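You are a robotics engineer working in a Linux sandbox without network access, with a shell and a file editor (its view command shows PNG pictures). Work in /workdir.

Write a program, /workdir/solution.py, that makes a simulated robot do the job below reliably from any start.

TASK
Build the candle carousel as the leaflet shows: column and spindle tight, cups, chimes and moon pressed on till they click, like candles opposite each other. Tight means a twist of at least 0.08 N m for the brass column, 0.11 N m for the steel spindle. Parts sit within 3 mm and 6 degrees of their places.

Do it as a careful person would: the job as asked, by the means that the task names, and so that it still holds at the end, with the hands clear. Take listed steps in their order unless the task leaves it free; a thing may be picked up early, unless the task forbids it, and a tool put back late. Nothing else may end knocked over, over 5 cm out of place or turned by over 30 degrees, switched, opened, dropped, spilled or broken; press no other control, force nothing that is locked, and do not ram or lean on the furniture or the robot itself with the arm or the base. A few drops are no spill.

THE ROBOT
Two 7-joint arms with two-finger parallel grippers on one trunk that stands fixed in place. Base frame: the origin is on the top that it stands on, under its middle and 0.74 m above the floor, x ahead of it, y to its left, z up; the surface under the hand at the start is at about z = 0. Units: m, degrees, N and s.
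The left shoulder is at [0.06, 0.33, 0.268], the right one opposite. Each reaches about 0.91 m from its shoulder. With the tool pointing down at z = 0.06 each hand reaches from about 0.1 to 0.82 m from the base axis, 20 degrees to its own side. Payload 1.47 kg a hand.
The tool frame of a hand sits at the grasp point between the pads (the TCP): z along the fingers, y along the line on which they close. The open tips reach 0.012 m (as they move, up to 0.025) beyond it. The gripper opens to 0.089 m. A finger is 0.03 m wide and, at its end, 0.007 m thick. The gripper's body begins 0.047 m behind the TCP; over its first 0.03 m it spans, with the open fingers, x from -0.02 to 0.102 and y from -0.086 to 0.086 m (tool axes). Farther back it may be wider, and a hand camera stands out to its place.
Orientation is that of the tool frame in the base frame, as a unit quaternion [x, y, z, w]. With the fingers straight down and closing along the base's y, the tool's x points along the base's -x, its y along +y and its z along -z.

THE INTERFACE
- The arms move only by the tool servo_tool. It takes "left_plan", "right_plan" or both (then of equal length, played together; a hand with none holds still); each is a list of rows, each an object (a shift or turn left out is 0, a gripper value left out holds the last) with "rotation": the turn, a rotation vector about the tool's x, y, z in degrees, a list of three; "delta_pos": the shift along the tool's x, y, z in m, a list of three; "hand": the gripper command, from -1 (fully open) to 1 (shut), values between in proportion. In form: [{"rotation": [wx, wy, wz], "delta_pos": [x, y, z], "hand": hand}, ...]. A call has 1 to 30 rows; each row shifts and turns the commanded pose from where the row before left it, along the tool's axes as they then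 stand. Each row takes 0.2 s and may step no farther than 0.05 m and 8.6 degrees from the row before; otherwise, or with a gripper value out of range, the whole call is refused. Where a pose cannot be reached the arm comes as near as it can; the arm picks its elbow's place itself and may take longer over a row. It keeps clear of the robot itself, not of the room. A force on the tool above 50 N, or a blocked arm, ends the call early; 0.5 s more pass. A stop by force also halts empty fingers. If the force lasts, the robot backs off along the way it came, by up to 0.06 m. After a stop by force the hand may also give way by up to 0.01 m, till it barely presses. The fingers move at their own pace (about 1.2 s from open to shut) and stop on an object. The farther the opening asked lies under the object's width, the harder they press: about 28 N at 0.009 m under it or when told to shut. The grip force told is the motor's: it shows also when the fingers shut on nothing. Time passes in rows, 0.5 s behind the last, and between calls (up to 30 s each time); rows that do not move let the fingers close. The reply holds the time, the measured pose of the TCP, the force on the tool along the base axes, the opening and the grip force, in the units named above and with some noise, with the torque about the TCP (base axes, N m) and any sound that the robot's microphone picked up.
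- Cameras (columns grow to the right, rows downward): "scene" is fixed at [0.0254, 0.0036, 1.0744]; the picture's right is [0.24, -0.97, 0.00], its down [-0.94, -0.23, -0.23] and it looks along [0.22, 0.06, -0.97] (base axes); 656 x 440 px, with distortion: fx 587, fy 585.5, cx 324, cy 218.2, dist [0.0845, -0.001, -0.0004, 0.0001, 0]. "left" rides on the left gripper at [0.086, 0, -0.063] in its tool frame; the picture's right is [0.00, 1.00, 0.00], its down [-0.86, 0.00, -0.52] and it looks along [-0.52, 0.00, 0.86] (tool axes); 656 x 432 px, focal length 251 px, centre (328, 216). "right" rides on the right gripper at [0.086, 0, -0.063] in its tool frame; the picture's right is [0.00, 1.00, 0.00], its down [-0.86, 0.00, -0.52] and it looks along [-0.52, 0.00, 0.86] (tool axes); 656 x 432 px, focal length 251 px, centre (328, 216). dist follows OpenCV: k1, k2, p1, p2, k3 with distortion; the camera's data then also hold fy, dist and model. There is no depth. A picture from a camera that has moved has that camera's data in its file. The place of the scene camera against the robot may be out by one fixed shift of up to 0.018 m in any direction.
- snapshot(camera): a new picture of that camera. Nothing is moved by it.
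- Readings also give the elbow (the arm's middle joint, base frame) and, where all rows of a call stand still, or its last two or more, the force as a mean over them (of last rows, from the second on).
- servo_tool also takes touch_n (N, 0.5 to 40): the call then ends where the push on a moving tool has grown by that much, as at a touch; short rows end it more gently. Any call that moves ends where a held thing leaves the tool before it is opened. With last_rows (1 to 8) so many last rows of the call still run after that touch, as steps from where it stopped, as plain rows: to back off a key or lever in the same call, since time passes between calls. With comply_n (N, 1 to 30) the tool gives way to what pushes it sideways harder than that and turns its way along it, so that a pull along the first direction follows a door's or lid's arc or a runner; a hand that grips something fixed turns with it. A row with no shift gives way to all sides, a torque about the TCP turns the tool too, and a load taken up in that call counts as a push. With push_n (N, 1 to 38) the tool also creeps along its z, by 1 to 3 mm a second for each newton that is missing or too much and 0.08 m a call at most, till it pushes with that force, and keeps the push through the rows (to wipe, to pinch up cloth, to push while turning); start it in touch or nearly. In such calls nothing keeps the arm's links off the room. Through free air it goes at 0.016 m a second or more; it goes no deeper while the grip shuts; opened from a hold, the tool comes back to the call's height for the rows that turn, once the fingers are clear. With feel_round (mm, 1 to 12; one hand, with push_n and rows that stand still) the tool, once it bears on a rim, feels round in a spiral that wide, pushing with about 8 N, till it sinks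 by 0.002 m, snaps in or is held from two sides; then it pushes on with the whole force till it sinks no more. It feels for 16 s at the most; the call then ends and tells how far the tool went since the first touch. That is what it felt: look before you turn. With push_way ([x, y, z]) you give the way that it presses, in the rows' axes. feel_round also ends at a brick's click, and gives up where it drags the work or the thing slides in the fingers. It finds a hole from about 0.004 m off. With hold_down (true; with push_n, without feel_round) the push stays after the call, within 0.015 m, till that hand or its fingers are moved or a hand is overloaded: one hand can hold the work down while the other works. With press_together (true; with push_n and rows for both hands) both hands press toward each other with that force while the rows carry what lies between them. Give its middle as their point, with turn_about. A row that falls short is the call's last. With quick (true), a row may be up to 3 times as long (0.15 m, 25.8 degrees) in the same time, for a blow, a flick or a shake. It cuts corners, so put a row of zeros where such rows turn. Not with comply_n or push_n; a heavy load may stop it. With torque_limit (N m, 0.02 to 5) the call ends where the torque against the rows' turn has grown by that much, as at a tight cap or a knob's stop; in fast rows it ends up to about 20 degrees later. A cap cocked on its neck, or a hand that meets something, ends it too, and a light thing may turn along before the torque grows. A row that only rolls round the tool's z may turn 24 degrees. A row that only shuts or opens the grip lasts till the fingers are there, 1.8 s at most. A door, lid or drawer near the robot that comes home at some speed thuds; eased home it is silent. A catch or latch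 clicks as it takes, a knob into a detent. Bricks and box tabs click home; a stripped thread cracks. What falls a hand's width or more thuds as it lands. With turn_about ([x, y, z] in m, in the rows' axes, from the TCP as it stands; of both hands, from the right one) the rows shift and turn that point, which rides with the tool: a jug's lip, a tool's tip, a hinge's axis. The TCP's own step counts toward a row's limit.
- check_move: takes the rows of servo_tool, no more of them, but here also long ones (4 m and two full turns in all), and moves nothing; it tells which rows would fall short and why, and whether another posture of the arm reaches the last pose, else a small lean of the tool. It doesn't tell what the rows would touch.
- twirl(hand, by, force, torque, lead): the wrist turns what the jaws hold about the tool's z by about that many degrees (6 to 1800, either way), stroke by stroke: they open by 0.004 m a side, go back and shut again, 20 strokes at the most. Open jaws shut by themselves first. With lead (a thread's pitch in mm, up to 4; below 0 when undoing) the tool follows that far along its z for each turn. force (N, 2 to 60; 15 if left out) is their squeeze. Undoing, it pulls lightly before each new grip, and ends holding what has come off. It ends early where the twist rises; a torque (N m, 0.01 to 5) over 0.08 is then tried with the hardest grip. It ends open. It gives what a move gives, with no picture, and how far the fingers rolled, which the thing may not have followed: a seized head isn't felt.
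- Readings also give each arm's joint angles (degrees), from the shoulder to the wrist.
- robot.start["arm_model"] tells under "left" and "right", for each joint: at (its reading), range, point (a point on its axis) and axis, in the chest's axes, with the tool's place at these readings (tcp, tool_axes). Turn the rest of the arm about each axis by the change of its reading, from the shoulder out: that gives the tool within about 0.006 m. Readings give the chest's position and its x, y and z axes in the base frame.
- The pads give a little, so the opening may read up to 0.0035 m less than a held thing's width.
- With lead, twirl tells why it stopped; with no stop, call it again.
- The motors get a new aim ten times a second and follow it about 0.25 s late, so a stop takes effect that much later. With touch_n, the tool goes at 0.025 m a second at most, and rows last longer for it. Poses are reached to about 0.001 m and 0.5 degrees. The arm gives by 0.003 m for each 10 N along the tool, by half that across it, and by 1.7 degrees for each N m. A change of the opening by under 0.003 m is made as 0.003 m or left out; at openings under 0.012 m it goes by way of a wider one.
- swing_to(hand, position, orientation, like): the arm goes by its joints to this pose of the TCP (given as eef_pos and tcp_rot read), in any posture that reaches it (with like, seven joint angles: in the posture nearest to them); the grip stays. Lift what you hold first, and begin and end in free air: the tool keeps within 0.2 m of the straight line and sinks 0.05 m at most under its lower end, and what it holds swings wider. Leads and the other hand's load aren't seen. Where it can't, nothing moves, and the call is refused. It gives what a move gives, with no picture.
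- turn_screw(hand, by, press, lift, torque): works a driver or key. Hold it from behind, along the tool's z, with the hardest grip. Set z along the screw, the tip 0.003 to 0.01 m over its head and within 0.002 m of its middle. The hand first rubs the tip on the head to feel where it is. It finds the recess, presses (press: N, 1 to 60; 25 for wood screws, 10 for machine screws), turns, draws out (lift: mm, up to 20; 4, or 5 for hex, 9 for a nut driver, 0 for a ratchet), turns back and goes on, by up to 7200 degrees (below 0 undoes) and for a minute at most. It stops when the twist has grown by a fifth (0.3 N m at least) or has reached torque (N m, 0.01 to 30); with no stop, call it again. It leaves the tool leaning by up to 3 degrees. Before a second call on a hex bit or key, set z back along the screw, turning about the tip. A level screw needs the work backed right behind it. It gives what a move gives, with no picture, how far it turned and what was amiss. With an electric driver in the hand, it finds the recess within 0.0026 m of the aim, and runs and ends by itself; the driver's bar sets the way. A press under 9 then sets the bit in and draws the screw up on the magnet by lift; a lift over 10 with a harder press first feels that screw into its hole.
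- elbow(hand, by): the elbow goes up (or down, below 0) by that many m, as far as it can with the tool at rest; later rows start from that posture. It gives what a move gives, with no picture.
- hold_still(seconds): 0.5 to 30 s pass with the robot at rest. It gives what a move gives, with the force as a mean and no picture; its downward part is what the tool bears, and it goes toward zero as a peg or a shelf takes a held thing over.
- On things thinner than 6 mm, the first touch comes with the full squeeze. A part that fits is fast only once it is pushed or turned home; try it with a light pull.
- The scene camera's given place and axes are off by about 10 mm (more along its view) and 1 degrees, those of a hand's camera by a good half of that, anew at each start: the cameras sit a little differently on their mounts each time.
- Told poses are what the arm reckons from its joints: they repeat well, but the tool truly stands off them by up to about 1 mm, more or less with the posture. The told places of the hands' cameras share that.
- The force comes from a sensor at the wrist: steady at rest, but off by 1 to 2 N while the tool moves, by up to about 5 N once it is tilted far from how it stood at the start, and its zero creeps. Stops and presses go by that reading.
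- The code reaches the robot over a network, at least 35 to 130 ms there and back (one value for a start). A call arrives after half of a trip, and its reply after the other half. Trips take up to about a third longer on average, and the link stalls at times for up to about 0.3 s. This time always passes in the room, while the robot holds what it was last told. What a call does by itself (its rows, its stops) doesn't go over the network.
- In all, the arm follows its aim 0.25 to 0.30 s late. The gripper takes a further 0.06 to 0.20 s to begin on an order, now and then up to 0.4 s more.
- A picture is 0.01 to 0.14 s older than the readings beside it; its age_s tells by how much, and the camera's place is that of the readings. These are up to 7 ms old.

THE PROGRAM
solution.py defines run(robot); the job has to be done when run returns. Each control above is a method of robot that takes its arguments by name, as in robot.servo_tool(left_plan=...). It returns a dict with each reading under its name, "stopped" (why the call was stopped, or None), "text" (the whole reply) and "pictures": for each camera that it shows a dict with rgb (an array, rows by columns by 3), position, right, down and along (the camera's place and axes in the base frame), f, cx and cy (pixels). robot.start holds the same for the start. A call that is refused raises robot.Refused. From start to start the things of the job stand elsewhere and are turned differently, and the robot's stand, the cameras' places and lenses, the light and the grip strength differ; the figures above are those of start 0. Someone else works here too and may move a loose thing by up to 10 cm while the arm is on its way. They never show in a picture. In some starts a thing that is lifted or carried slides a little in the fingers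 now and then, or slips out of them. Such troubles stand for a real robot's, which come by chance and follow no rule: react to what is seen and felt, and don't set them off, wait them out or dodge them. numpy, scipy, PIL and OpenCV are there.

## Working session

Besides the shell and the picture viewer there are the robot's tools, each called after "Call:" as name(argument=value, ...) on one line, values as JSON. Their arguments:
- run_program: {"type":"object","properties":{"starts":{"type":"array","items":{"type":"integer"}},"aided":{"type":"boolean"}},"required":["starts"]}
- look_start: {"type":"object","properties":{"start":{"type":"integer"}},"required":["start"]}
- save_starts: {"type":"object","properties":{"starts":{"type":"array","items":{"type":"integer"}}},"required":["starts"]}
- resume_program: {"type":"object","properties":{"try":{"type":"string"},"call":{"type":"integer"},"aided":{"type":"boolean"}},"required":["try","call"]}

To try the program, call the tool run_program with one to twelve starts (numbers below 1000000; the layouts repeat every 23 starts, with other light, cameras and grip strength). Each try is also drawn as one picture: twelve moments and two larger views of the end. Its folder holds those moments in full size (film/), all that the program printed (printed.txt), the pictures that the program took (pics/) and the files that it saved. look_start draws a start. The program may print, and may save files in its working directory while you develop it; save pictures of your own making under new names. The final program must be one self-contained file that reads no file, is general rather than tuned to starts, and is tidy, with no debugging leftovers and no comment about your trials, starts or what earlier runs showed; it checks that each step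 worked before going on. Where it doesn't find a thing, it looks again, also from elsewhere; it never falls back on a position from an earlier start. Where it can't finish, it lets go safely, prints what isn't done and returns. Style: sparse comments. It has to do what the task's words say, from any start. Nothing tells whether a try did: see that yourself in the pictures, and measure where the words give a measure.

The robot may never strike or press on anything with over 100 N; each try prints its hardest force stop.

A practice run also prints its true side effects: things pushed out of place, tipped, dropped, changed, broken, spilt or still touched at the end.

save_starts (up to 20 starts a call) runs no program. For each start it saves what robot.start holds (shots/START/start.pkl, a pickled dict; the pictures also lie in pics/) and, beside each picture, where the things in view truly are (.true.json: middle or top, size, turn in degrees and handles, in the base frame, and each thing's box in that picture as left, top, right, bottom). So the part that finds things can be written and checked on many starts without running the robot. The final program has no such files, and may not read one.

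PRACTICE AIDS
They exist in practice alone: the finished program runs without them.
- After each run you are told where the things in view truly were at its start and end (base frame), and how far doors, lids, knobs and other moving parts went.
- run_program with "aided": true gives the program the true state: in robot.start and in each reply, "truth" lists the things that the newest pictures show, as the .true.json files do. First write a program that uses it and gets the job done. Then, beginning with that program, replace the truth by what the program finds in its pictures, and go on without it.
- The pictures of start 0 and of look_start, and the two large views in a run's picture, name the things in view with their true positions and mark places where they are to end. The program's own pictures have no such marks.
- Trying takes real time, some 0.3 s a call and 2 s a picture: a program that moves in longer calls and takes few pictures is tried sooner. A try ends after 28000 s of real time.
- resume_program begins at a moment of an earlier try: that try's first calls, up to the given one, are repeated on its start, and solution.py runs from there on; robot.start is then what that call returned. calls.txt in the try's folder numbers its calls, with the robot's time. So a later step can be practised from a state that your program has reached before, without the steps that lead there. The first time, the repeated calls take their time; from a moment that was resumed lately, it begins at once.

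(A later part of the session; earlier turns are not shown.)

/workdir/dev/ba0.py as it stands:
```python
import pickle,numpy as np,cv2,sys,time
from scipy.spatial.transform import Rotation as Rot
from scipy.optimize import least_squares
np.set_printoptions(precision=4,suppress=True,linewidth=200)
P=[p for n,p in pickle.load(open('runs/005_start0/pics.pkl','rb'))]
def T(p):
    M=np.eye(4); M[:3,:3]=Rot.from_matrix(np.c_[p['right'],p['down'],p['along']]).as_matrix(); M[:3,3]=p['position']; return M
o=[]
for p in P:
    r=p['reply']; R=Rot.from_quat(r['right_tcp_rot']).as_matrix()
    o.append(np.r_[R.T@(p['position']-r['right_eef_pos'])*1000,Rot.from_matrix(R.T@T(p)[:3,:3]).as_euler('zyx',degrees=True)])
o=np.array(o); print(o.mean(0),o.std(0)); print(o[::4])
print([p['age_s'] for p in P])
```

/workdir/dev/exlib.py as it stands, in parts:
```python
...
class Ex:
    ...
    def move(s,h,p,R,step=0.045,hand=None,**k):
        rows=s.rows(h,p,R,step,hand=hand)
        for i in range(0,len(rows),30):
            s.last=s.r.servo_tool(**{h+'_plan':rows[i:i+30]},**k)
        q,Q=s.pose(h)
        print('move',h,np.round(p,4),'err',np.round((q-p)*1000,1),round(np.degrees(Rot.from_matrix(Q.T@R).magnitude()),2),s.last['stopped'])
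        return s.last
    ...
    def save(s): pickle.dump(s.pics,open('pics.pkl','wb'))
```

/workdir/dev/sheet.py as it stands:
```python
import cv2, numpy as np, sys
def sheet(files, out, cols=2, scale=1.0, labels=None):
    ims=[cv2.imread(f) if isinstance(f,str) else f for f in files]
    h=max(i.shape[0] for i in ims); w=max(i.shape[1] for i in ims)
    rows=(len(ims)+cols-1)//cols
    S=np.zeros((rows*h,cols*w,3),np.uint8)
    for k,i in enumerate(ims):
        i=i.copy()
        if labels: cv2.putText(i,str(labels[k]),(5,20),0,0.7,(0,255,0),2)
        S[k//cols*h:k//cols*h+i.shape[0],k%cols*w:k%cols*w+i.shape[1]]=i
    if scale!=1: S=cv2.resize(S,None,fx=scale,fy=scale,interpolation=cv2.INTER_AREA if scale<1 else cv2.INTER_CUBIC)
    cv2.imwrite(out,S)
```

```bash
cd /workdir; cat > dev/ba2.py <<'E'
exec(open('dev/ba0.py').read().split('o=[]')[0])
np.set_printoptions(precision=2,suppress=True,linewidth=200)
d=pickle.load(open('shots/0/start.pkl','rb')); am=d['arm_model']['right']
def fk(q):
    M=np.eye(4)
    for i in range(7):
        w=np.array(am['axis'][i]); w=w/np.linalg.norm(w); R=Rot.from_rotvec(w*np.radians(q[i]-am['at'][i])).as_matrix(); p=np.array(am['point'][i])
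        A=np.eye(4); A[:3,:3]=R; A[:3,3]=p-R@p; M=M@A
    B=np.eye(4); B[:3,:3]=np.array(am['tool_axes']).T; B[:3,3]=am['tcp']; M=M@B; M[2,3]+=0.268; return M
for k,p in enumerate(P):
    if k%2 and k<12: continue
    r=p['reply']; R=Rot.from_quat(r['right_tcp_rot']).as_matrix(); F=fk(r['right_joint angles'])
    print(k,np.array(r['right_eef_pos']),R[:,2],(R.T@(p['position']-r['right_eef_pos'])*1000-[86.5,0,-61.7]),'fk',(F[:3,3]-r['right_eef_pos'])*1000,Rot.from_matrix(R.T@F[:3,:3]).as_rotvec(degrees=True))
E
python3 dev/ba2.py
```

```text
0 [0.6  0.13 0.25] [ 0.42 -0.   -0.91] [ 0.47 -0.39 -0.18] fk [ 0.18 -0.28 -0.23] [-0.03 -0.05 -0.03]
2 [ 0.6  -0.07  0.25] [ 0.42 -0.   -0.91] [ 0.24  0.01 -0.29] fk [ 0.09 -0.03  0.61] [-0.07  0.    0.04]
4 [0.56 0.13 0.18] [ 0.42  0.   -0.91] [ 0.46 -0.2  -0.06] fk [ 0.35 -0.26  0.34] [ 0.05 -0.06  0.15]
6 [ 0.56 -0.07  0.18] [ 0.42  0.   -0.91] [ 0.37 -0.02 -0.02] fk [-0.41  0.05 -0.62] [-0.04  0.   -0.13]
8 [0.51 0.13 0.11] [ 0.42 -0.   -0.91] [ 0.46  0.03 -0.06] fk [-0.35  0.69  0.5 ] [-0.16 -0.09  0.05]
10 [ 0.51 -0.07  0.11] [ 0.42  0.01 -0.91] [ 0.11  0.15 -0.34] fk [ 0.25 -0.69 -0.43] [0.12 0.1  0.09]
12 [ 0.39 -0.09  0.08] [-0.34  0.   -0.94] [-1.    0.15 -0.17] fk [ 0.06 -0.77 -0.42] [0.11 0.06 0.03]
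13 [ 0.35 -0.09  0.1 ] [ 0.43 -0.   -0.9 ] [ 0.38 -0.06  0.19] fk [ 0.02 -0.66 -0.42] [-0.03  0.    0.05]
14 [ 0.36 -0.1   0.1 ] [ 0.17  0.29 -0.94] [ 0.14 -0.08 -0.01] fk [ 0.3  -0.11  0.09] [-0.01 -0.01  0.03]
15 [ 0.36 -0.1   0.14] [ 0.05  0.34 -0.94] [0.18 0.35 0.07] fk [ 0.19 -0.1  -0.08] [ 0.13  0.02 -0.05]
16 [ 0.35 -0.09  0.1 ] [ 0.24 -0.25 -0.94] [ 0.31 -0.24 -0.34] fk [0.2  0.06 0.13] [ 0.02  0.04 -0.01]
17 [ 0.37 -0.17  0.08] [-0.34  0.   -0.94] [-0.76  0.06 -0.02] fk [0.28 0.25 0.12] [-0.04 -0.1   0.02]
18 [ 0.32 -0.16  0.09] [ 0.42 -0.   -0.91] [ 0.38 -0.47 -0.24] fk [-0.18 -0.28  0.01] [-0.12  0.04  0.01]
19 [ 0.33 -0.17  0.09] [ 0.17  0.29 -0.94] [ 0.51 -0.11  0.2 ] fk [-0.1  -0.15 -0.1 ] [-0.05 -0.09 -0.05]
20 [ 0.33 -0.17  0.14] [ 0.09  0.32 -0.94] [ 0.25  0.25 -0.08] fk [-0.53  0.16 -0.35] [-0.08  0.03 -0.08]
21 [ 0.33 -0.16  0.09] [ 0.24 -0.24 -0.94] [ 0.21 -0.49  0.05] fk [-0.14 -0.5  -0.25] [-0.1   0.03 -0.02]
22 [ 0.31 -0.16  0.08] [-0.34  0.   -0.94] [-1.    0.11  0.01] fk [ 0.23 -0.17 -0.  ] [-0.02  0.03  0.08]
23 [ 0.27 -0.16  0.09] [ 0.43 -0.   -0.9 ] [0.25 0.14 0.14] fk [0.44 0.16 0.23] [-0.04 -0.08 -0.03]
24 [ 0.28 -0.17  0.09] [ 0.17  0.29 -0.94] [-0.06  0.13  0.1 ] fk [ 0.02 -0.12 -0.33] [-0.04  0.13  0.12]
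25 [ 0.28 -0.16  0.14] [ 0.07  0.33 -0.94] [ 0.07 -0.12  0.21] fk [-0.21  0.17 -0.24] [-0.02  0.   -0.06]
26 [ 0.27 -0.16  0.09] [ 0.25 -0.24 -0.94] [ 0.28 -0.02  0.15] fk [ 0.16 -0.36 -0.14] [0.03 0.04 0.13]
27 [ 0.2  -0.12  0.07] [-0.34 -0.   -0.94] [-0.81  0.05 -0.19] fk [0.14 0.14 0.13] [-0.02 -0.03 -0.12]
28 [ 0.16 -0.12  0.09] [ 0.42 -0.   -0.91] [0.56 0.11 0.28] fk [-0.11 -0.3  -0.45] [ 0.06  0.05 -0.02]
29 [ 0.17 -0.12  0.12] [ 0.17  0.29 -0.94] [ 0.38  0.11 -0.13] fk [-0.33  0.05 -0.09] [ 0.01 -0.04 -0.04]
30 [ 0.17 -0.12  0.14] [-0.05  0.33 -0.94] [0.41 0.26 0.03] fk [-0.53 -0.14 -0.41] [-0.08  0.06 -0.05]
31 [ 0.17 -0.11  0.09] [ 0.24 -0.24 -0.94] [ 0.25 -0.16  0.02] fk [-0.05 -0.03 -0.1 ] [-0.05 -0.01 -0.06]
32 [ 0.34 -0.26  0.08] [-0.34 -0.   -0.94] [-0.69  0.15  0.15] fk [-0.11  0.1  -0.34] [-0.   -0.08  0.  ]
33 [ 0.3  -0.26  0.13] [ 0.42  0.01 -0.91] [ 0.33  0.05 -0.11] fk [ 0.14 -0.09 -0.24] [ 0.04  0.16 -0.08]
34 [ 0.31 -0.26  0.14] [ 0.2   0.27 -0.94] [ 0.28  0.12 -0.23] fk [ 0.2  -0.27  0.08] [ 0.   -0.05  0.05]
35 [ 0.31 -0.26  0.14] [ 0.19  0.27 -0.94] [ 0.25 -0.01  0.08] fk [0.37 0.11 0.12] [ 0.06 -0.13 -0.07]
36 [ 0.3  -0.26  0.08] [ 0.24 -0.24 -0.94] [ 0.38 -0.18 -0.06] fk [-0.08  0.18  0.09] [-0.07 -0.04 -0.17]
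37 [0.29 0.07 0.07] [-0.34 -0.   -0.94] [-0.79 -0.2   0.35] fk [-0.09 -0.53 -0.71] [ 0.03 -0.02 -0.04]
38 [0.25 0.07 0.09] [ 0.42 -0.01 -0.91] [ 0.6  -0.05  0.04] fk [-0.77  0.09 -0.46] [-0.04  0.07 -0.11]
39 [0.26 0.07 0.09] [ 0.17  0.3  -0.94] [ 0.23 -0.25 -0.12] fk [ 0.15 -0.03  0.14] [-0.05  0.07 -0.06]
40 [0.26 0.06 0.14] [-0.09  0.33 -0.94] [ 0.    0.14 -0.13] fk [ 0.71 -0.07  0.23] [0.09 0.05 0.01]
41 [0.26 0.07 0.14] [ 0.31 -0.15 -0.94] [0.33 0.03 0.17] fk [-0.2   0.26 -0.24] [-0.16 -0.06 -0.08]
```

```bash
cd /workdir
mkdir -p dev/src; cat > dev/src/a_geo.py <<'E'
"""Builds the candle carousel with two arms, guided by the hand cameras."""
import itertools

import cv2
import numpy as np
from scipy.optimize import least_squares
from scipy.spatial import ConvexHull
from scipy.spatial.transform import Rotation

MM = 0.001
HANDS = ("left", "right")
OTHER = {"left": "right", "right": "left"}
EX, EY, EZ = np.eye(3)


# ---------------------------------------------------------------- geometry

def unit(v):
    v = np.asarray(v, float)
    return v / np.maximum(np.linalg.norm(v, axis=-1, keepdims=True), 1e-12)


def norm(v):
    return np.linalg.norm(v, axis=-1)


def frame(rot=None, pos=(0, 0, 0)):
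    T = np.eye(4)
    if rot is not None:
        T[:3, :3] = rot
    T[:3, 3] = pos
    return T


def shift(x=0.0, y=0.0, z=0.0):
    return frame(None, (x, y, z))


def turn(axis, degrees):
    return frame(Rotation.from_rotvec(unit(axis) * np.radians(degrees)).as_matrix())


def twist(v):
    return frame(Rotation.from_rotvec(v[3:6]).as_matrix(), v[:3])


def untwist(T):
    return np.r_[T[:3, 3], Rotation.from_matrix(T[:3, :3]).as_rotvec()]


def inv(T):
    return frame(T[:3, :3].T, -T[:3, :3].T @ T[:3, 3])


def apply(T, points):
    return np.asarray(points, float) @ T[:3, :3].T + T[:3, 3]


def moved(T, by):
    return shift(*by) @ T


def angle(a, b):
    return np.degrees(np.arccos(np.clip(np.sum(unit(a) * unit(b), -1), -1, 1)))


def apart(A, B):
    """Distance and angle between two poses."""
    v = untwist(inv(A) @ B)
    return norm(v[:3]), np.degrees(norm(v[3:]))


def yaw_of(T):
    return np.degrees(np.arctan2(T[1, 0] - T[0, 1], T[0, 0] + T[1, 1]))


def tilt_of(T):
    return angle(T[:3, 2], EZ)


def upright(pos, yaw=0.0):
    return moved(turn(EZ, yaw), pos)


def aligning(a, b):
    """The smallest rotation that takes direction a to b."""
    axis = np.cross(a, b)
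    if norm(axis) < 1e-9:
        axis = np.cross(a, [0.6, 0.48, 0.64])
    return turn(axis, angle(a, b))


def between(A, B, s):
    rot = Rotation.from_matrix(A[:3, :3].T @ B[:3, :3]).as_rotvec()
    return frame(A[:3, :3] @ Rotation.from_rotvec(rot * s).as_matrix(), A[:3, 3] + s * (B[:3, 3] - A[:3, 3]))


def cross_matrix(w):
    return np.array([[0, -w[2], w[1]], [w[2], 0, -w[0]], [-w[1], w[0], 0]])


DOWN = frame(np.diag([-1.0, 1.0, -1.0]))


def pointing(yaw, lean=0.0, roll=0.0):
    """Tool pointing down with its camera behind it as seen along yaw, leaning forward and sideways."""
    return turn(EZ, yaw) @ turn(EY, -lean) @ turn(EX, roll) @ DOWN
E
cat > dev/t_kin.py <<'E'
exec(open('dev/src/a_geo.py').read())
import pickle
np.set_printoptions(precision=4,suppress=True,linewidth=200)
for s in (0,1):
  d=pickle.load(open(f'shots/{s}/start.pkl','rb'))
  for h in HANDS:
    am=d['arm_model'][h]; M=np.eye(4); print(h)
    for i in range(7):
        p=np.array(am['point'][i]); w=unit(am['axis'][i]); print(apply(M,p),M[:3,:3]@w)
        M=M@shift(*p)@turn(w,-am['at'][i])@shift(*-p)
    print((M@frame(np.array(am['tool_axes']).T,am['tcp']))[:3])
E
python3 dev/t_kin.py | head -44
```

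```text
left
[0.06 0.33 0.  ] [ 0.  0. -1.]
[0.06 0.33 0.  ] [0.0001 1.     0.    ]
[0.06  0.33  0.293] [-0.  0. -1.]
[0.1125 0.33   0.293 ] [0.0001 1.     0.    ]
[0.0349 0.33   0.6354] [-0. -0. -1.]
[0.0349 0.33   0.6354] [0.     1.     0.0001]
[-0.0411  0.33    0.7324] [ 0.      0.0001 -1.    ]
[[-1.     -0.     -0.     -0.041 ]
 [ 0.     -1.     -0.0001  0.33  ]
 [-0.     -0.0001  1.      0.8822]]
right
[ 0.06 -0.33  0.  ] [0. 0. 1.]
[ 0.06 -0.33  0.  ] [-0.0001  1.      0.    ]
[ 0.06  -0.33   0.293] [ 0.0001 -0.      1.    ]
[ 0.1125 -0.3301  0.2931] [-0.0001  1.      0.    ]
[ 0.0351 -0.33    0.6356] [0.0002 0.     1.    ]
[ 0.0351 -0.33    0.6356] [-0.  1. -0.]
[-0.0409 -0.33    0.7327] [0. 0. 1.]
[[-1.      0.0001  0.     -0.0409]
 [-0.0001 -1.      0.     -0.33  ]
 [ 0.      0.      1.      0.8825]]
left
[0.06 0.33 0.  ] [ 0.  0. -1.]
[0.06 0.33 0.  ] [-0.  1.  0.]
[0.06  0.33  0.293] [-0.0001 -0.     -1.    ]
[0.1126 0.33   0.293 ] [-0.0001  1.     -0.0001]
[0.0352 0.3301 0.6355] [-0.0001 -0.0001 -1.    ]
[0.0352 0.3301 0.6355] [-0.0001  1.     -0.0001]
[-0.0409  0.3301  0.7324] [-0.     -0.0001 -1.    ]
[[-1.      0.0001  0.     -0.0409]
 [-0.0001 -1.      0.0001  0.33  ]
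 [ 0.      0.0001  1.      0.8822]]
right
[ 0.06 -0.33  0.  ] [0. 0. 1.]
[ 0.06 -0.33  0.  ] [-0.  1.  0.]
[ 0.06   -0.3299  0.293 ] [-0.  0.  1.]
[ 0.1125 -0.33    0.293 ] [-0.0001  1.      0.    ]
[ 0.0348 -0.3301  0.6355] [-0.0001 -0.0001  1.    ]
[ 0.0348 -0.3301  0.6355] [-0.0001  1.      0.    ]
[-0.0411 -0.33    0.7326] [-0.0001 -0.0001  1.    ]
[[-1.      0.0001 -0.0001 -0.0411]
 [-0.0001 -1.     -0.0001 -0.33  ]
 [-0.0001 -0.0001  1.      0.8824]]
```

```bash
cd /workdir; cat > dev/src/d_kin.py <<'E'


# ---------------------------------------------------------------- the arms

# Balls round the links of the stretched-out arm, from its shoulder: link, x, y, z, radius.
ARM_BALLS = np.array(
    [(0, 0, 0, z, 0.056) for z in (-0.24, -0.195, -0.15)]
    + [(1, 0, 0, z, 0.056) for z in (-0.11, -0.06)] + [(1, 0, y, 0, 0.06) for y in (-0.045, 0, 0.045)]
    + [(2, 0, y, 0.06, 0.055) for y in (-0.035, 0.035)] + [(2, 0, 0, z, 0.054) for z in (0.11, 0.15, 0.19)]
    + [(3, 0.02, y, 0.24, 0.052) for y in (-0.025, 0.025)] + [(3, 0.0525, y, 0.293, 0.054) for y in (-0.045, 0, 0.045)]
    + [(4, 0.01, y, 0.335, 0.05) for y in (-0.035, 0.035)] + [(4, -0.025, 0, z, 0.05) for z in (0.38, 0.42, 0.46)]
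    + [(5, -0.025, 0, 0.5, 0.048)] + [(5, -0.025, y, 0.55, 0.045) for y in (-0.025, 0.025)]
    + [(5, -0.025, y, z, 0.044) for y in (-0.045, 0, 0.045) for z in (0.595, 0.6355)]
    + [(6, -0.063, 0, 0.6355, 0.046)] + [(6, -0.101, 0, z, 0.046) for z in (0.62, 0.655, 0.69, 0.725)])
BALL_LINK = ARM_BALLS[:, 0].astype(int)
BALL_RADIUS = ARM_BALLS[:, 4]


class Arm:
    """Kinematics of one arm; joint angles in degrees, batched along the first axis."""

    def __init__(self, model, chest):
        back, points, axes = chest, [], []
        for point, axis, at in zip(np.array(model["point"]), unit(model["axis"]), model["at"]):
            points.append(apply(back, point))
            axes.append(back[:3, :3] @ axis)
            back = back @ shift(*point) @ turn(axis, -at) @ shift(*-point)
        self.tool = back @ frame(Rotation.from_matrix(np.array(model["tool_axes"]).T).as_matrix(), model["tcp"])
        self.points, self.axes = np.array(points), np.array(axes)
        self.spin = np.array([cross_matrix(w) for w in axes])
        self.spin2 = self.spin @ self.spin
        self.low, self.high = np.array(model["range"]).T
        self.shoulder = self.points[0]
        self.centres = self.shoulder + ARM_BALLS[:, 1:4]

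    def links(self, q):
        a = np.radians(q)[:, :, None, None]
        joint = np.zeros((len(q), 7, 4, 4))
        joint[..., :3, :3] = np.eye(3) + np.sin(a) * self.spin + (1 - np.cos(a)) * self.spin2
        joint[..., :3, 3] = self.points - (joint[..., :3, :3] @ self.points[:, :, None])[..., 0]
        joint[..., 3, 3] = 1
        out = np.empty((len(q), 8, 4, 4))
        out[:, 0] = np.eye(4)
        for i in range(7):
            out[:, i + 1] = out[:, i] @ joint[:, i]
        return out

    def pose(self, q):
        return self.links(np.atleast_2d(q))[:, 7] @ self.tool

    def balls(self, q):
        L = self.links(np.atleast_2d(q))[:, BALL_LINK]
        return (L[..., :3, :3] @ self.centres[:, :, None])[..., 0] + L[..., :3, 3]

    def solve(self, targets, q, rounds=30):
        """Joint angles near q that reach the targets, and which of them do."""
        q = np.array(q, float)
        for i in range(rounds + 1):
            L = self.links(q)
            T = L[:, 7] @ self.tool
            rot = Rotation.from_matrix(targets[..., :3, :3] @ T[:, :3, :3].transpose(0, 2, 1)).as_rotvec()
            miss = np.c_[targets[..., :3, 3] - T[:, :3, 3], 0.25 * rot]
            if i == rounds or norm(miss).max() < 2e-5:
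                return q, norm(miss) < 3e-4
            w = (L[:, :7, :3, :3] @ self.axes[:, :, None])[..., 0]
            p = (L[:, :7, :3, :3] @ self.points[:, :, None])[..., 0] + L[:, :7, :3, 3]
            J = np.concatenate([np.cross(w, T[:, None, :3, 3] - p), 0.25 * w], 2)
            damping = (1e-5 + 0.02 * norm(miss))[:, None, None] * np.eye(6)
            step = np.degrees(J @ np.linalg.solve(J.transpose(0, 2, 1) @ J + damping, miss[..., None]))[..., 0]
            q += step / np.maximum(1, np.abs(step).max(1, keepdims=True) / 25)

    def room(self, q):
        return np.minimum(q - self.low, self.high - q).min(-1)

    def awkwardness(self, q):
        tight = np.maximum(0, 25 - np.minimum(q - self.low, self.high - q))
        straight_wrist = np.maximum(0, 25 - np.abs(q[..., 5]))
        elbow = self.balls(q)[:, 16, 2]
        return ((tight ** 2).sum(-1) + straight_wrist ** 2) / 300 + 8 * np.maximum(0, 0.52 - elbow) + (q[..., 2] / 150) ** 2

    def postures(self, target, near=None):
        """Different joint sets that reach the target, within the joints' ranges."""
        wrist = apply(target, (0, 0, -0.2)) - self.shoulder
        bearing = np.degrees(np.arctan2(wrist[1], wrist[0]))
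        side = self.axes[0, 2]
        seeds = np.array([(side * (bearing - swivel), -10, side * swivel, 125, roll, 60 if abs(roll) < 100 else -30, 0)
                          for swivel in (-60, -30, 0, 30, 60) for roll in (-150, -70, 0, 70, 150)], float)
        rot = Rotation.from_matrix(self.pose(seeds)[:, :3, :3].transpose(0, 2, 1) @ target[:3, :3]).as_quat()
        seeds[:, 6] = side * np.degrees(2 * np.arctan2(rot[:, 2], rot[:, 3]))
        if near is not None:
            seeds = np.vstack([near, seeds])
        q, reached = self.solve(target, seeds)
        q = (q + 178) % 360 - 178
        q[:, 3] = (q[:, 3] + 90) % 360 - 90
        return q[reached & (self.room(q) > 4)]
E
cat > dev/t_arm.py <<'E'
exec(open('dev/src/a_geo.py').read()); exec(open('dev/src/d_kin.py').read())
import pickle,sys,time; sys.path.insert(0,'dev')
from sheet import sheet
np.set_printoptions(precision=1,suppress=True,linewidth=200)
ims=[]
for s in (13,15,7,21):
    d=pickle.load(open(f'shots/{s}/start.pkl','rb')); p=d['pictures']['scene']; im=cv2.resize(p['rgb'][:,:,::-1],None,fx=1.5,fy=1.5)
    for h in HANDS:
        A=Arm(d['arm_model'][h],shift(0,0,0.268)); B=A.balls(np.array(d[h+'_joint angles']))[0]
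        c=(B-p['position'])@np.c_[p['right'],p['down'],p['along']]
        for x,r in zip(c,BALL_RADIUS):
            if x[2]<0.1: continue
            u=x[:2]/x[2]; u=u*(1+p['dist'][0]*(u@u)); u=(u*p['f']+[p['cx'],p['cy']])*1.5
            cv2.circle(im,(int(u[0]),int(u[1])),int(1.5*r*p['f']/x[2]),(0,0,255) if h=='left' else (255,0,0),1)
    ims.append(im)
sheet(ims,'dev/v/a.png')
t=time.time(); q=A.postures(moved(pointing(30,20),(0.3,-0.1,0.1))); print(time.time()-t,len(q)); print(np.c_[q,A.awkwardness(q)][np.argsort(A.awkwardness(q))[:8]])
E
python3 dev/t_arm.py
```

```text
0.002603292465209961 21
[[  94.2   -3.6  -37.9  143.3  152.3  -23.9   49.8    0.1]
 [ 105.7   -4.6  -48.4  143.7  148.9  -24.4   53.7    0.1]
 [  80.2   -3.   -24.9  142.9  155.2  -23.5   46.5    0.1]
 [  61.7   -2.7   -7.4  142.6  158.1  -23.2   43.2    0.2]
 [  51.5   -2.6    2.4  142.4  159.6  -23.1   41.6    0.3]
 [  78.6  -27.8  -43.1  166.8  -58.7   24.2 -121.8    0.5]
 [  71.7  -25.7  -35.7  167.6  -53.1   21.2 -125.7    0.6]
 [  30.8   -2.7   22.1  142.2  162.6  -22.8   38.1    0.6]]
```

View /workdir/dev/v/a.png

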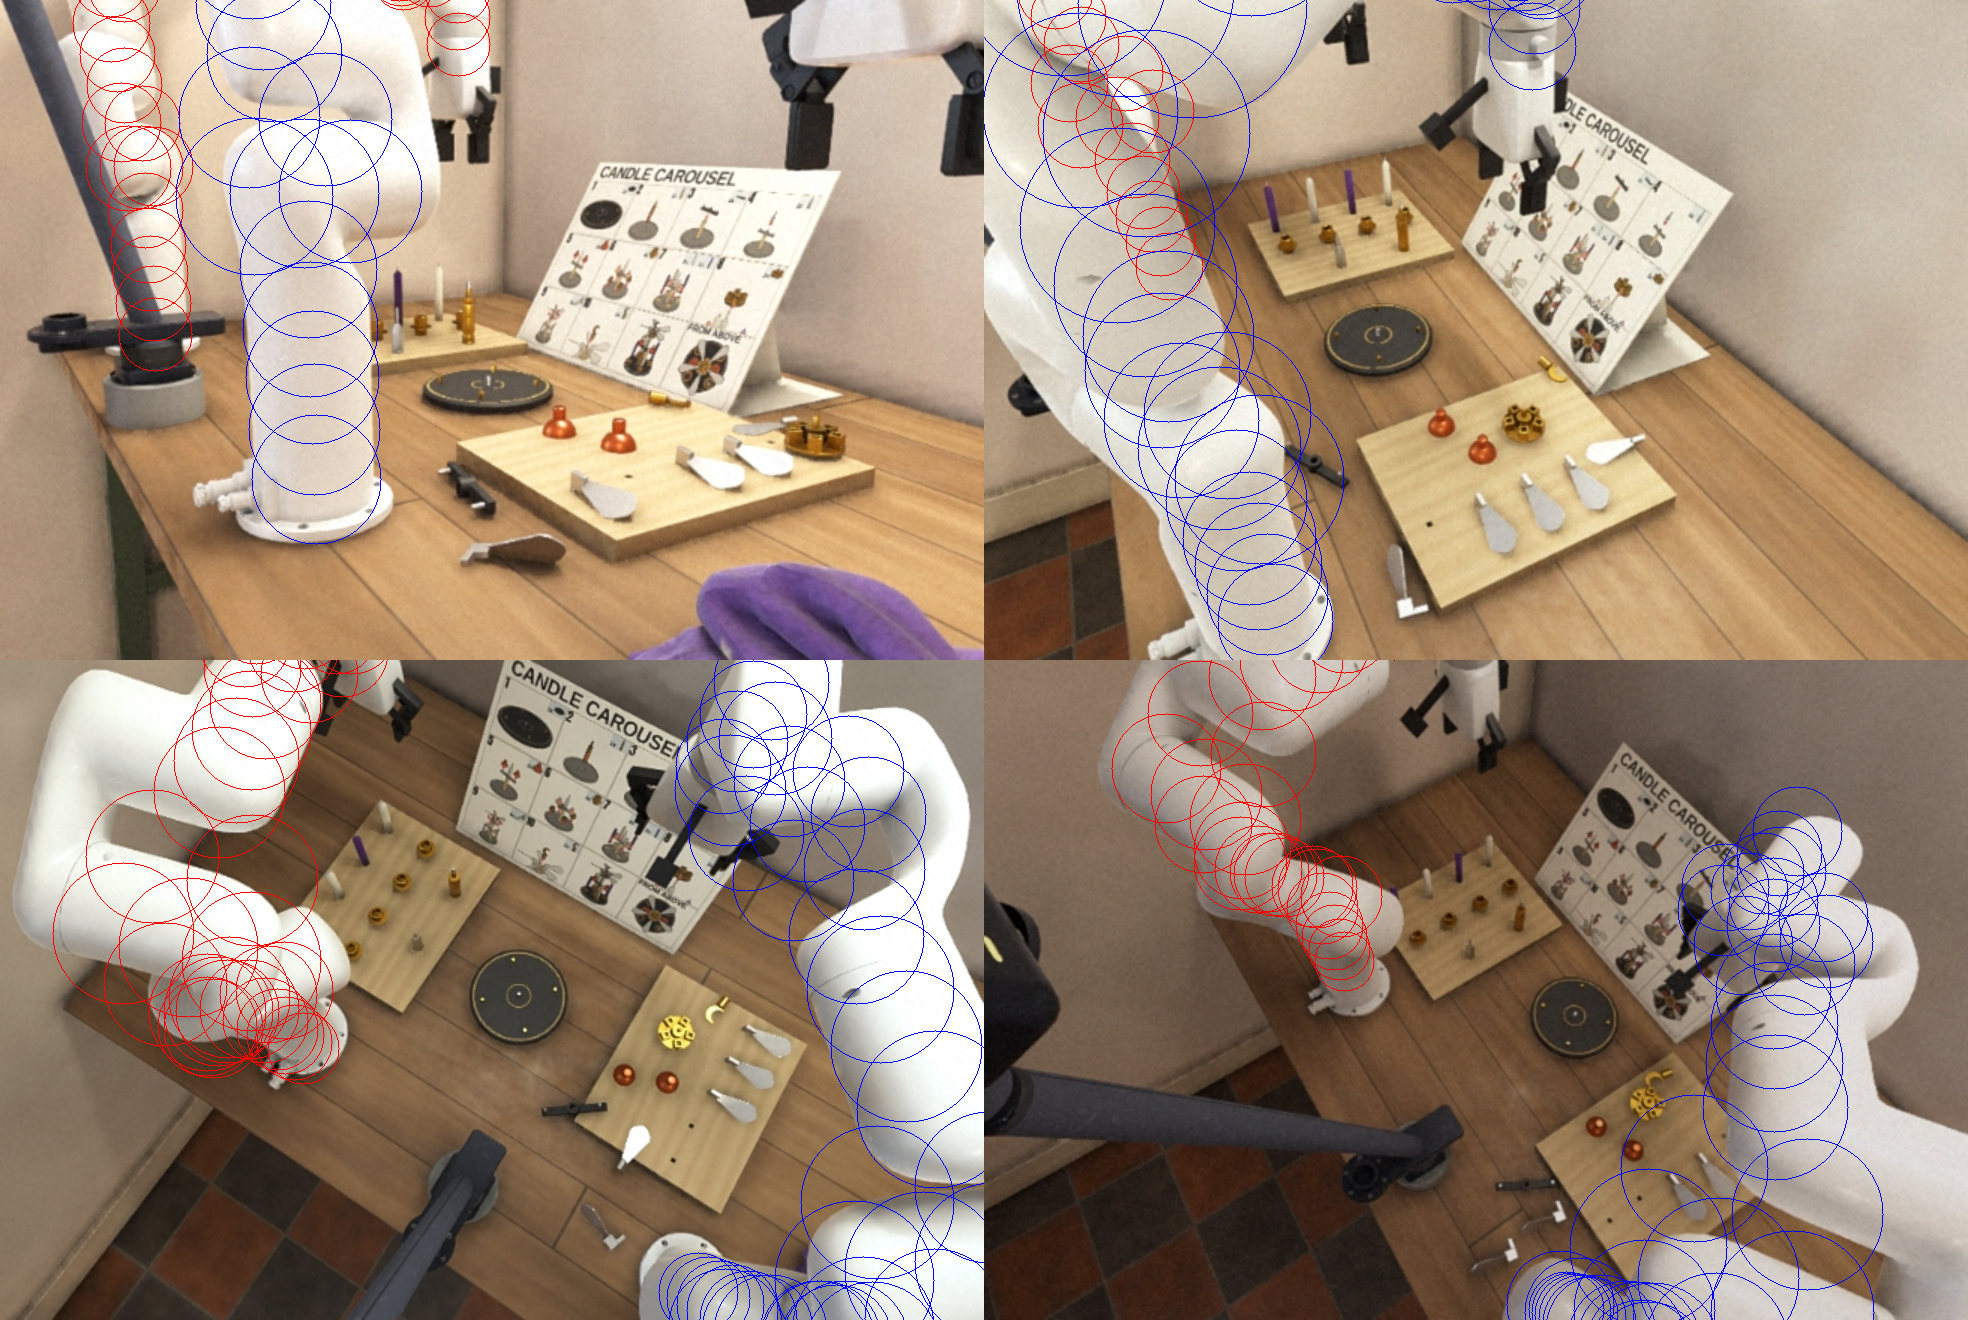

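```bash
cd /workdir; python3 - <<'E'
s=open('dev/src/d_kin.py').read()
a=s.index('ARM_BALLS = np.array('); b=s.index('BALL_LINK =')
s=s[:a]+'''ARM_BALLS = np.array([
    (0, 0, 0, -0.24, 0.052), (0, 0, 0, -0.2, 0.052), (0, 0, 0, -0.16, 0.052), (0, 0, 0, -0.12, 0.052),
    (1, 0, 0, -0.08, 0.052), (1, 0, 0.01, -0.04, 0.054), (1, 0, 0, 0, 0.052), (1, 0, 0.04, 0, 0.052),
    (2, 0, 0.075, 0, 0.052), (2, 0, 0.075, 0.045, 0.048), (2, 0, 0.06, 0.085, 0.048), (2, 0, 0.02, 0.1, 0.05),
    (2, 0, 0, 0.125, 0.05), (2, 0, 0, 0.16, 0.05), (3, 0, 0, 0.2, 0.05), (3, 0.025, -0.005, 0.245, 0.052),
    (3, 0.0525, 0, 0.293, 0.05), (3, 0.0525, -0.04, 0.293, 0.05), (4, 0.0525, -0.075, 0.293, 0.05),
    (4, 0.025, -0.07, 0.33, 0.047), (4, 0, -0.045, 0.36, 0.047), (4, -0.025, -0.005, 0.38, 0.048),
    (4, -0.025, 0, 0.42, 0.047), (4, -0.025, 0, 0.46, 0.047), (5, -0.025, 0, 0.5, 0.046),
    (5, -0.025, -0.025, 0.53, 0.044), (5, -0.025, -0.06, 0.56, 0.038), (5, -0.025, -0.07, 0.6, 0.038),
    (5, -0.025, -0.06, 0.6355, 0.044), (5, -0.025, -0.02, 0.6355, 0.044), (6, -0.025, 0.025, 0.6355, 0.044),
    (6, -0.063, 0.01, 0.64, 0.044), (6, -0.101, 0, 0.635, 0.044), (6, -0.101, 0, 0.665, 0.044),
    (6, -0.101, 0, 0.695, 0.044), (6, -0.101, 0, 0.725, 0.044)])
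'''+s[b:]
open('dev/src/d_kin.py','w').write(s)
t=open('dev/t_arm.py').read().replace('(13,15,7,21)','(19,11,7,0)').replace('fx=1.5,fy=1.5','fx=1.2,fy=1.2').replace('*1.5','*1.2').replace('1.5*','1.2*')
open('dev/t_arm.py','w').write(t)
E
python3 dev/t_arm.py >/dev/null
cat dev/src/a_geo.py dev/src/d_kin.py dev/exlib.py | sed 's/^DOWN=np.diag.*//' > solution.py; cat >> solution.py <<'E'
import time,os
def run(robot):
    e=Ex(robot); np.set_printoptions(precision=2,suppress=True,linewidth=200)
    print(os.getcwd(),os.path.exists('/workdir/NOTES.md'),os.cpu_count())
    A={h:Arm(robot.start['arm_model'][h],shift(0,0,0.268)) for h in HANDS}
    def swing(h,T):
        q0=np.array(e.last[h+'_joint angles']); Q=A[h].postures(T,q0); q=Q[np.argmin(A[h].awkwardness(Q)+norm(Q-q0)/100)]
        t0=e.last['time']; w=time.time()
        try: e.last=robot.swing_to(hand=h,position=T[:3,3].tolist(),orientation=Rotation.from_matrix(T[:3,:3]).as_quat().tolist(),like=q.tolist())
        except robot.Refused as x: print('refused',x); return
        p,R=e.pose(h)
        print('swing',h,'dq',np.abs(q-q0).max().round(),'miss',np.array(e.last[h+'_joint angles'])-q,(p-T[:3,3])*1000,round(apart(frame(R,p),T)[1],2),'t',round(e.last['time']-t0,1),round(time.time()-w,2),e.last['stopped'])
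    def snap(h,n):
        w=time.time(); e.snap(h,n); print('snap',round(time.time()-w,2))
    swing('right',moved(pointing(0),(0.3,-0.15,0.28)))
    print(e.last['text'][-400:])
    for i in range(8):
        p0,R0=e.pose('right'); d=[0.0003,0,0] if i<4 else [0,0,0]
        w=time.time(); e.last=robot.servo_tool(right_plan=[{'delta_pos':d}]); p,R=e.pose('right'); print(d,(p-p0)*1000,round(time.time()-w,2))
    for i in range(4):
        e.last=robot.hold_still(seconds=0.5); print(e.last['right_eef_pos'])
    for yaw,op in ((0,-1),(0,0.6),(-45,0.6),(-90,0.6),(-90,-1),(-135,-1)):
        swing('right',moved(pointing(yaw),(0.3,-0.1,0.28)))
        e.last=robot.servo_tool(right_plan=[{'hand':op}])
        for z,lean in ((0.33,58),):
            swing('left',moved(pointing(-90,lean),(0.3,0.03,z)))
            snap('left','grip')
    swing('left',moved(pointing(0),(0.3,0.3,0.28)))
    swing('right',moved(pointing(0),(0.33,-0.2,0.2)))
    for op in (-1,-0.5,0,0.5,0.8,1):
        e.last=robot.servo_tool(right_plan=[{'hand':op}]); e.last=robot.hold_still(seconds=0.5); print(op,e.last['right_opening']); snap('right','own')
    e.last=robot.servo_tool(right_plan=[{'hand':-1}])
    swing('right',moved(pointing(0),(0.33,-0.25,0.3)))
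    for name,t in (('column',[0.38,0.261,0.09]),('spindle',[0.27,0.261,0.055]),('cup',[0.275,0.341,0.035])):
        for yaw,lean in ((0,-15),(60,30),(10,25)):
            T=pointing(yaw,lean); c=np.array(t)-0.16*T[:3,:3]@[-0.5184,0,0.8551]; p=c-T[:3,:3]@[0.086,0,-0.063]
            p[2]=max(p[2],0.15)
            swing('left',moved(T,p+[0,0,0.06])); e.move('left',p,T[:3,:3]); snap('left',name); e.move('left',p+[0,0,0.06],T[:3,:3])
    e.save()
E
```

```text
(no output)
```

Call:
run_program(starts=[0])

```text
start 0: the program ran to its end; ended at 104 s after 95 calls; force stops 0; side effects: none; picture: runs/006_start0/film.png
truly, at the start (base frame, m): carousel base middle [0.259, 0.071, 0.013], turned -34.0 degrees; purple spell candle middle [0.205, 0.416, 0.054], turned -90.0 degrees; white spell candle middle [0.275, 0.416, 0.054], turned -90.0 degrees; purple spell candle middle [0.345, 0.416, 0.054], turned -90.0 degrees; white spell candle middle [0.415, 0.416, 0.054], turned -90.0 degrees; bell bar middle [0.172, -0.118, 0.028], turned 103.0 degrees; rotor hub middle [0.359, -0.094, 0.035], turned -27.0 degrees; rotor vane middle [0.071, -0.189, 0.01], turned -135.0 degrees; rotor vane middle [0.252, -0.273, 0.02], turned -90.0 degrees; rotor vane middle [0.31, -0.273, 0.02], turned -90.0 degrees; rotor vane middle [0.368, -0.273, 0.02], turned -90.0 degrees; rotor vane middle [0.468, -0.306, 0.01], turned -113.0 degrees; candle cup middle [0.205, 0.341, 0.032], turned -90.0 degrees; candle cup middle [0.275, 0.341, 0.032], turned -90.0 degrees; candle cup middle [0.345, 0.341, 0.032], turned -90.0 degrees; candle cup middle [0.415, 0.341, 0.032], turned -90.0 degrees
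truly, at the end (base frame, m): carousel base middle [0.259, 0.071, 0.013], turned -34.0 degrees; purple spell candle middle [0.205, 0.416, 0.054], turned -90.0 degrees; white spell candle middle [0.275, 0.416, 0.054], turned -90.0 degrees; purple spell candle middle [0.345, 0.416, 0.054], turned -90.0 degrees; white spell candle middle [0.415, 0.416, 0.054], turned -90.0 degrees; bell bar middle [0.172, -0.118, 0.028], turned 103.0 degrees; rotor hub middle [0.359, -0.094, 0.035], turned -27.0 degrees; rotor vane middle [0.071, -0.189, 0.01], turned -135.0 degrees; rotor vane middle [0.252, -0.273, 0.02], turned -90.0 degrees; rotor vane middle [0.31, -0.273, 0.02], turned -90.0 degrees; rotor vane middle [0.368, -0.273, 0.02], turned -90.0 degrees; rotor vane middle [0.468, -0.306, 0.01], turned -113.0 degrees; candle cup middle [0.205, 0.341, 0.032], turned -90.0 degrees; candle cup middle [0.275, 0.341, 0.032], turned -90.0 degrees; candle cup middle [0.345, 0.341, 0.032], turned -90.0 degrees; candle cup middle [0.415, 0.341, 0.032], turned -90.0 degrees
.69 None
snap 0.71
swing left dq 68.0 miss [ 0.38  0.5  -0.29  0.02 -0.26 -0.19  0.54] [ 0.1  0.1 -0.1] 0.34 t 2.3 2.03 None
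swing right dq 133.0 miss [ 0.2  -0.23 -0.3   0.13 -0.01 -0.04  0.04] [-0.4  0.   0.4] 0.28 t 3.4 3.01 None
-1 0.0887
snap 0.66
-0.5 0.0667
snap 0.64
0 0.0447
snap 0.68
0.5 0.0215
snap 0.75
0.8 0.0096
snap 1.08
1 0.0
snap 0.8
swing right dq 20.0 miss [ 0.12 -0.46 -0.11  0.23 -0.18 -0.07 -0.01] [-0.2 -0.4  0.7] 0.38 t 1.3 1.06 None
swing left dq 33.0 miss [-2.59 -3.12  1.16 -0.25  2.27  1.52 -2.23] [-0.06  0.1  -0.01] 0.26 t 1.4 1.73 None
move left [0.4  0.26 0.16] err [-0.2 -0.6 -0.1] 0.35 None
snap 0.78
move left [0.4  0.26 0.22] err [-0.3  0.9  0.1] 0.31 None
swing left dq 152.0 miss [ 0.1   0.01  0.19  0.11 -0.32 -0.03  0.47] [ 0.13 -0.53  0.35] 0.24 t 3.9 3.2 None
move left [0.36 0.23 0.16] err [-0.9  0.3 -0.9] 0.31 None
snap 0.83
move left [0.36 0.23 0.22] err [0.  0.5 0.8] 0.26 None
swing left dq 59.0 miss [-1.47  0.15  1.18  0.    0.61  0.29 -0.86] [-0.31 -0.06 -0.79] 0.19 t 2.0 1.69 None
move left [0.35 0.26 0.16] err [ 0.4  0.1 -0.1] 0.31 None
snap 0.98
move left [0.35 0.26 0.22] err [-0.6 -0.8  1.5] 0.13 None
swing left dq 213.0 miss [-1.47  0.78  1.16 -0.17  0.79 -0.12 -0.82] [0.24 0.2  0.1 ] 0.13 t 5.0 4.13 None
move left [0.29 0.26 0.15] err [-0.5 -0.2  0. ] 0.21 None
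snap 0.62
move left [0.29 0.26 0.21] err [-0.5  0.5 -0.1] 0.39 None
swing left dq 93.0 miss [-1.05 -0.03  0.6  -0.09  0.46 -0.38 -0.6 ] [ 0.63 -0.23  0.1 ] 0.19 t 2.6 2.25 None
move left [0.25 0.23 0.15] err [-1.2  0.9  0. ] 0.44 None
snap 0.88
move left [0.25 0.23 0.21] err [0.8 0.4 0.2] 0.47 None
swing left dq 173.0 miss [-3.06  0.02  1.58 -0.28  1.44  0.84 -2.48] [-0.31  0.04  0.4 ] 0.18 t 4.5 3.47 None
move left [0.24 0.26 0.15] err [ 0.3  0.2 -1.2] 0.18 None
snap 0.69
move left [0.24 0.26 0.21] err [-0.3  0.   0.8] 0.38 None
swing left dq 77.0 miss [-0.35  0.08  0.3  -0.04  0.14  0.04 -0.18] [0.34 0.2  0.5 ] 0.13 t 2.4 2.1 None
move left [0.3  0.34 0.15] err [-0.9 -0.3 -0.6] 0.13 None
snap 0.99
move left [0.3  0.34 0.21] err [0.7 0.2 0.6] 0.07 None
swing left dq 107.0 miss [-3.44  0.74  2.72 -0.34  0.76  0.8  -1.53] [ 0.63  0.07 -0.4 ] 0.22 t 2.9 2.52 None
move left [0.26 0.31 0.15] err [-0.3 -0.2 -0.3] 0.19 None
snap 1.11
move left [0.26 0.31 0.21] err [-1.   0.1  1.1] 0.48 None
refused it found no way there; nothing moved
move left [0.25 0.34 0.15] err [ 3.2 -5.3 12.6] 10.61 None
snap 0.68
move left [0.25 0.34 0.21] err [  0.3  -1.6 -16.4] 3.94 None
```

View /workdir/dev/v/a.png

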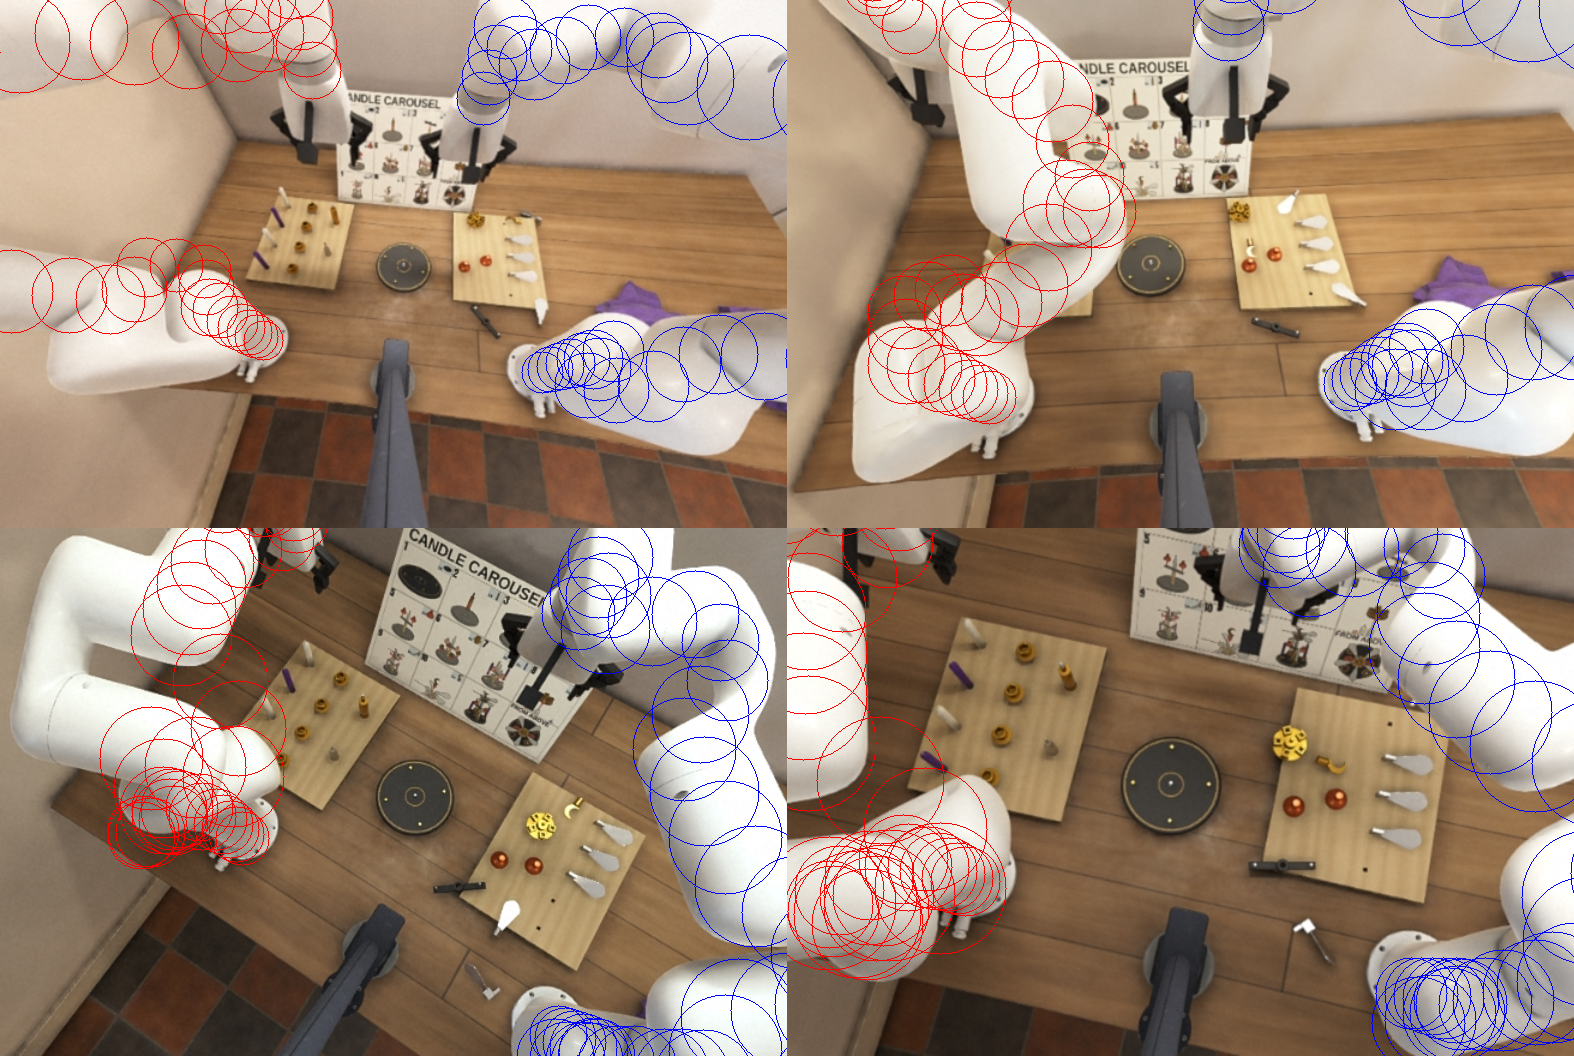

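```bash
cd /workdir; head -42 runs/006_start0/printed.txt | cut -c1-150 | grep -v "^snap\|^right_\|^chest"; sed -i 's/self.centres = self.shoulder + ARM_BALLS\[:, 1:4\]/self.side = np.sign(self.axes[0, 2])\n        self.centres = self.shoulder + ARM_BALLS[:, 1:4] * (1, self.side, 1)/; /^        side = self.axes\[0, 2\]/c\        side = self.side' dev/src/d_kin.py; python3 -c "
import sys,glob,cv2,pickle; sys.path.insert(0,'dev')
from sheet import *
P=pickle.load(open('runs/006_start0/pics.pkl','rb'))
ims=[cv2.rotate((255*(p['rgb'][:,:,::-1]/255.)**0.6).astype('uint8'),cv2.ROTATE_180) for n,p in P[:12]]
sheet([ims[i] for i in (0,1,3,4,6,10)],'dev/v/a.png',cols=3)
ims=[cv2.resize(cv2.rotate(p['rgb'][:,:,::-1].copy(),cv2.ROTATE_180)[110:350,228:428],None,fx=2,fy=2,interpolation=cv2.INTER_CUBIC) for n,p in P[12:]]
sheet([ims[i] for i in (0,1,2,3,4,5,6,7)],'dev/v/b.png',cols=4)
"
```

```text
/workdir/runs/006_start0 True 2
swing right dq 45.0 miss [ 1.43 -0.25 -1.12  0.3  -0.67 -0.26  0.79] [-0.6 -0.6 -0.7] 0.28 t 1.8 1.69 None
0.2994, -0.1506, 0.2793]
[0.0003, 0, 0] [0.2 0.2 0.1] 0.7
[0.0003, 0, 0] [0. 0. 0.] 0.72
[0.0003, 0, 0] [0. 0. 0.] 0.66
[0.0003, 0, 0] [-1.1  0.6  0.2] 0.66
[0, 0, 0] [ 0.1 -0.1  0. ] 1.04
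[0, 0, 0] [0. 0. 0.] 0.75
[0, 0, 0] [0. 0. 0.] 0.71
[0, 0, 0] [0. 0. 0.] 0.71
[0.2986, -0.1499, 0.2796]
[0.2986, -0.1499, 0.2796]
[0.2986, -0.1499, 0.2796]
[0.2986, -0.1499, 0.2796]
swing right dq 7.0 miss [-0.69 -0.04  0.66  0.01  0.19  0.05 -0.14] [ 0.  -0.1  0. ] 0.16 t 1.0 0.88 None
swing left dq 72.0 miss [-0.13 -0.04  0.28  0.    0.16 -0.02  0.23] [-0.4 -0.8 -0.2] 0.08 t 2.2 2.16 None
swing right dq 0.0 miss [ 0.01 -0.18  0.09  0.11 -0.01 -0.08  0.15] [ 0.  -0.2 -0.1] 0.16 t 1.0 0.72 None
swing left dq 0.0 miss [ 0.01 -0.03  0.01  0.01  0.07 -0.07  0.28] [-0.1 -0.6 -0.4] 0.29 t 0.8 0.7 None
swing right dq 41.0 miss [ 0.73  0.07 -0.43  0.04 -0.38 -0.05  0.4 ] [-0.1 -0.2 -0.2] 0.12 t 1.7 1.35 None
swing left dq 0.0 miss [-0.03 -0.03  0.03  0.01  0.08 -0.04  0.27] [-0.1 -0.5 -0.4] 0.29 t 0.8 0.73 None
swing right dq 42.0 miss [-1.46 -0.28  1.08 -0.13  0.62  0.3  -0.68] [ 0.1 -0.3  0.2] 0.18 t 1.7 1.4 None
swing left dq 0.0 miss [ 0.01 -0.03  0.11  0.01  0.07 -0.07  0.28] [-0.1 -0.6 -0.4] 0.29 t 0.8 0.66 None
swing right dq 0.0 miss [ 1.27  0.25 -1.03 -0.09 -0.65  0.02  0.58] [ 0.2 -0.5  0.8] 0.0 t 0.9 0.82 None
swing left dq 0.0 miss [-0.03 -0.03  0.03  0.01  0.08 -0.04  0.27] [-0.1 -0.5 -0.4] 0.29 t 0.8 0.74 None
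swing right dq 40.0 miss [ 0.69  0.35 -0.5  -0.03 -0.26 -0.04  0.49] [-0.3  0.3 -0.2] 0.18 t 1.7 1.55 None
swing left dq 0.0 miss [-0.03 -0.03  0.03  0.01  0.08 -0.04  0.27] [-0.1 -0.5 -0.4] 0.29 t 0.8 0.69 None
```

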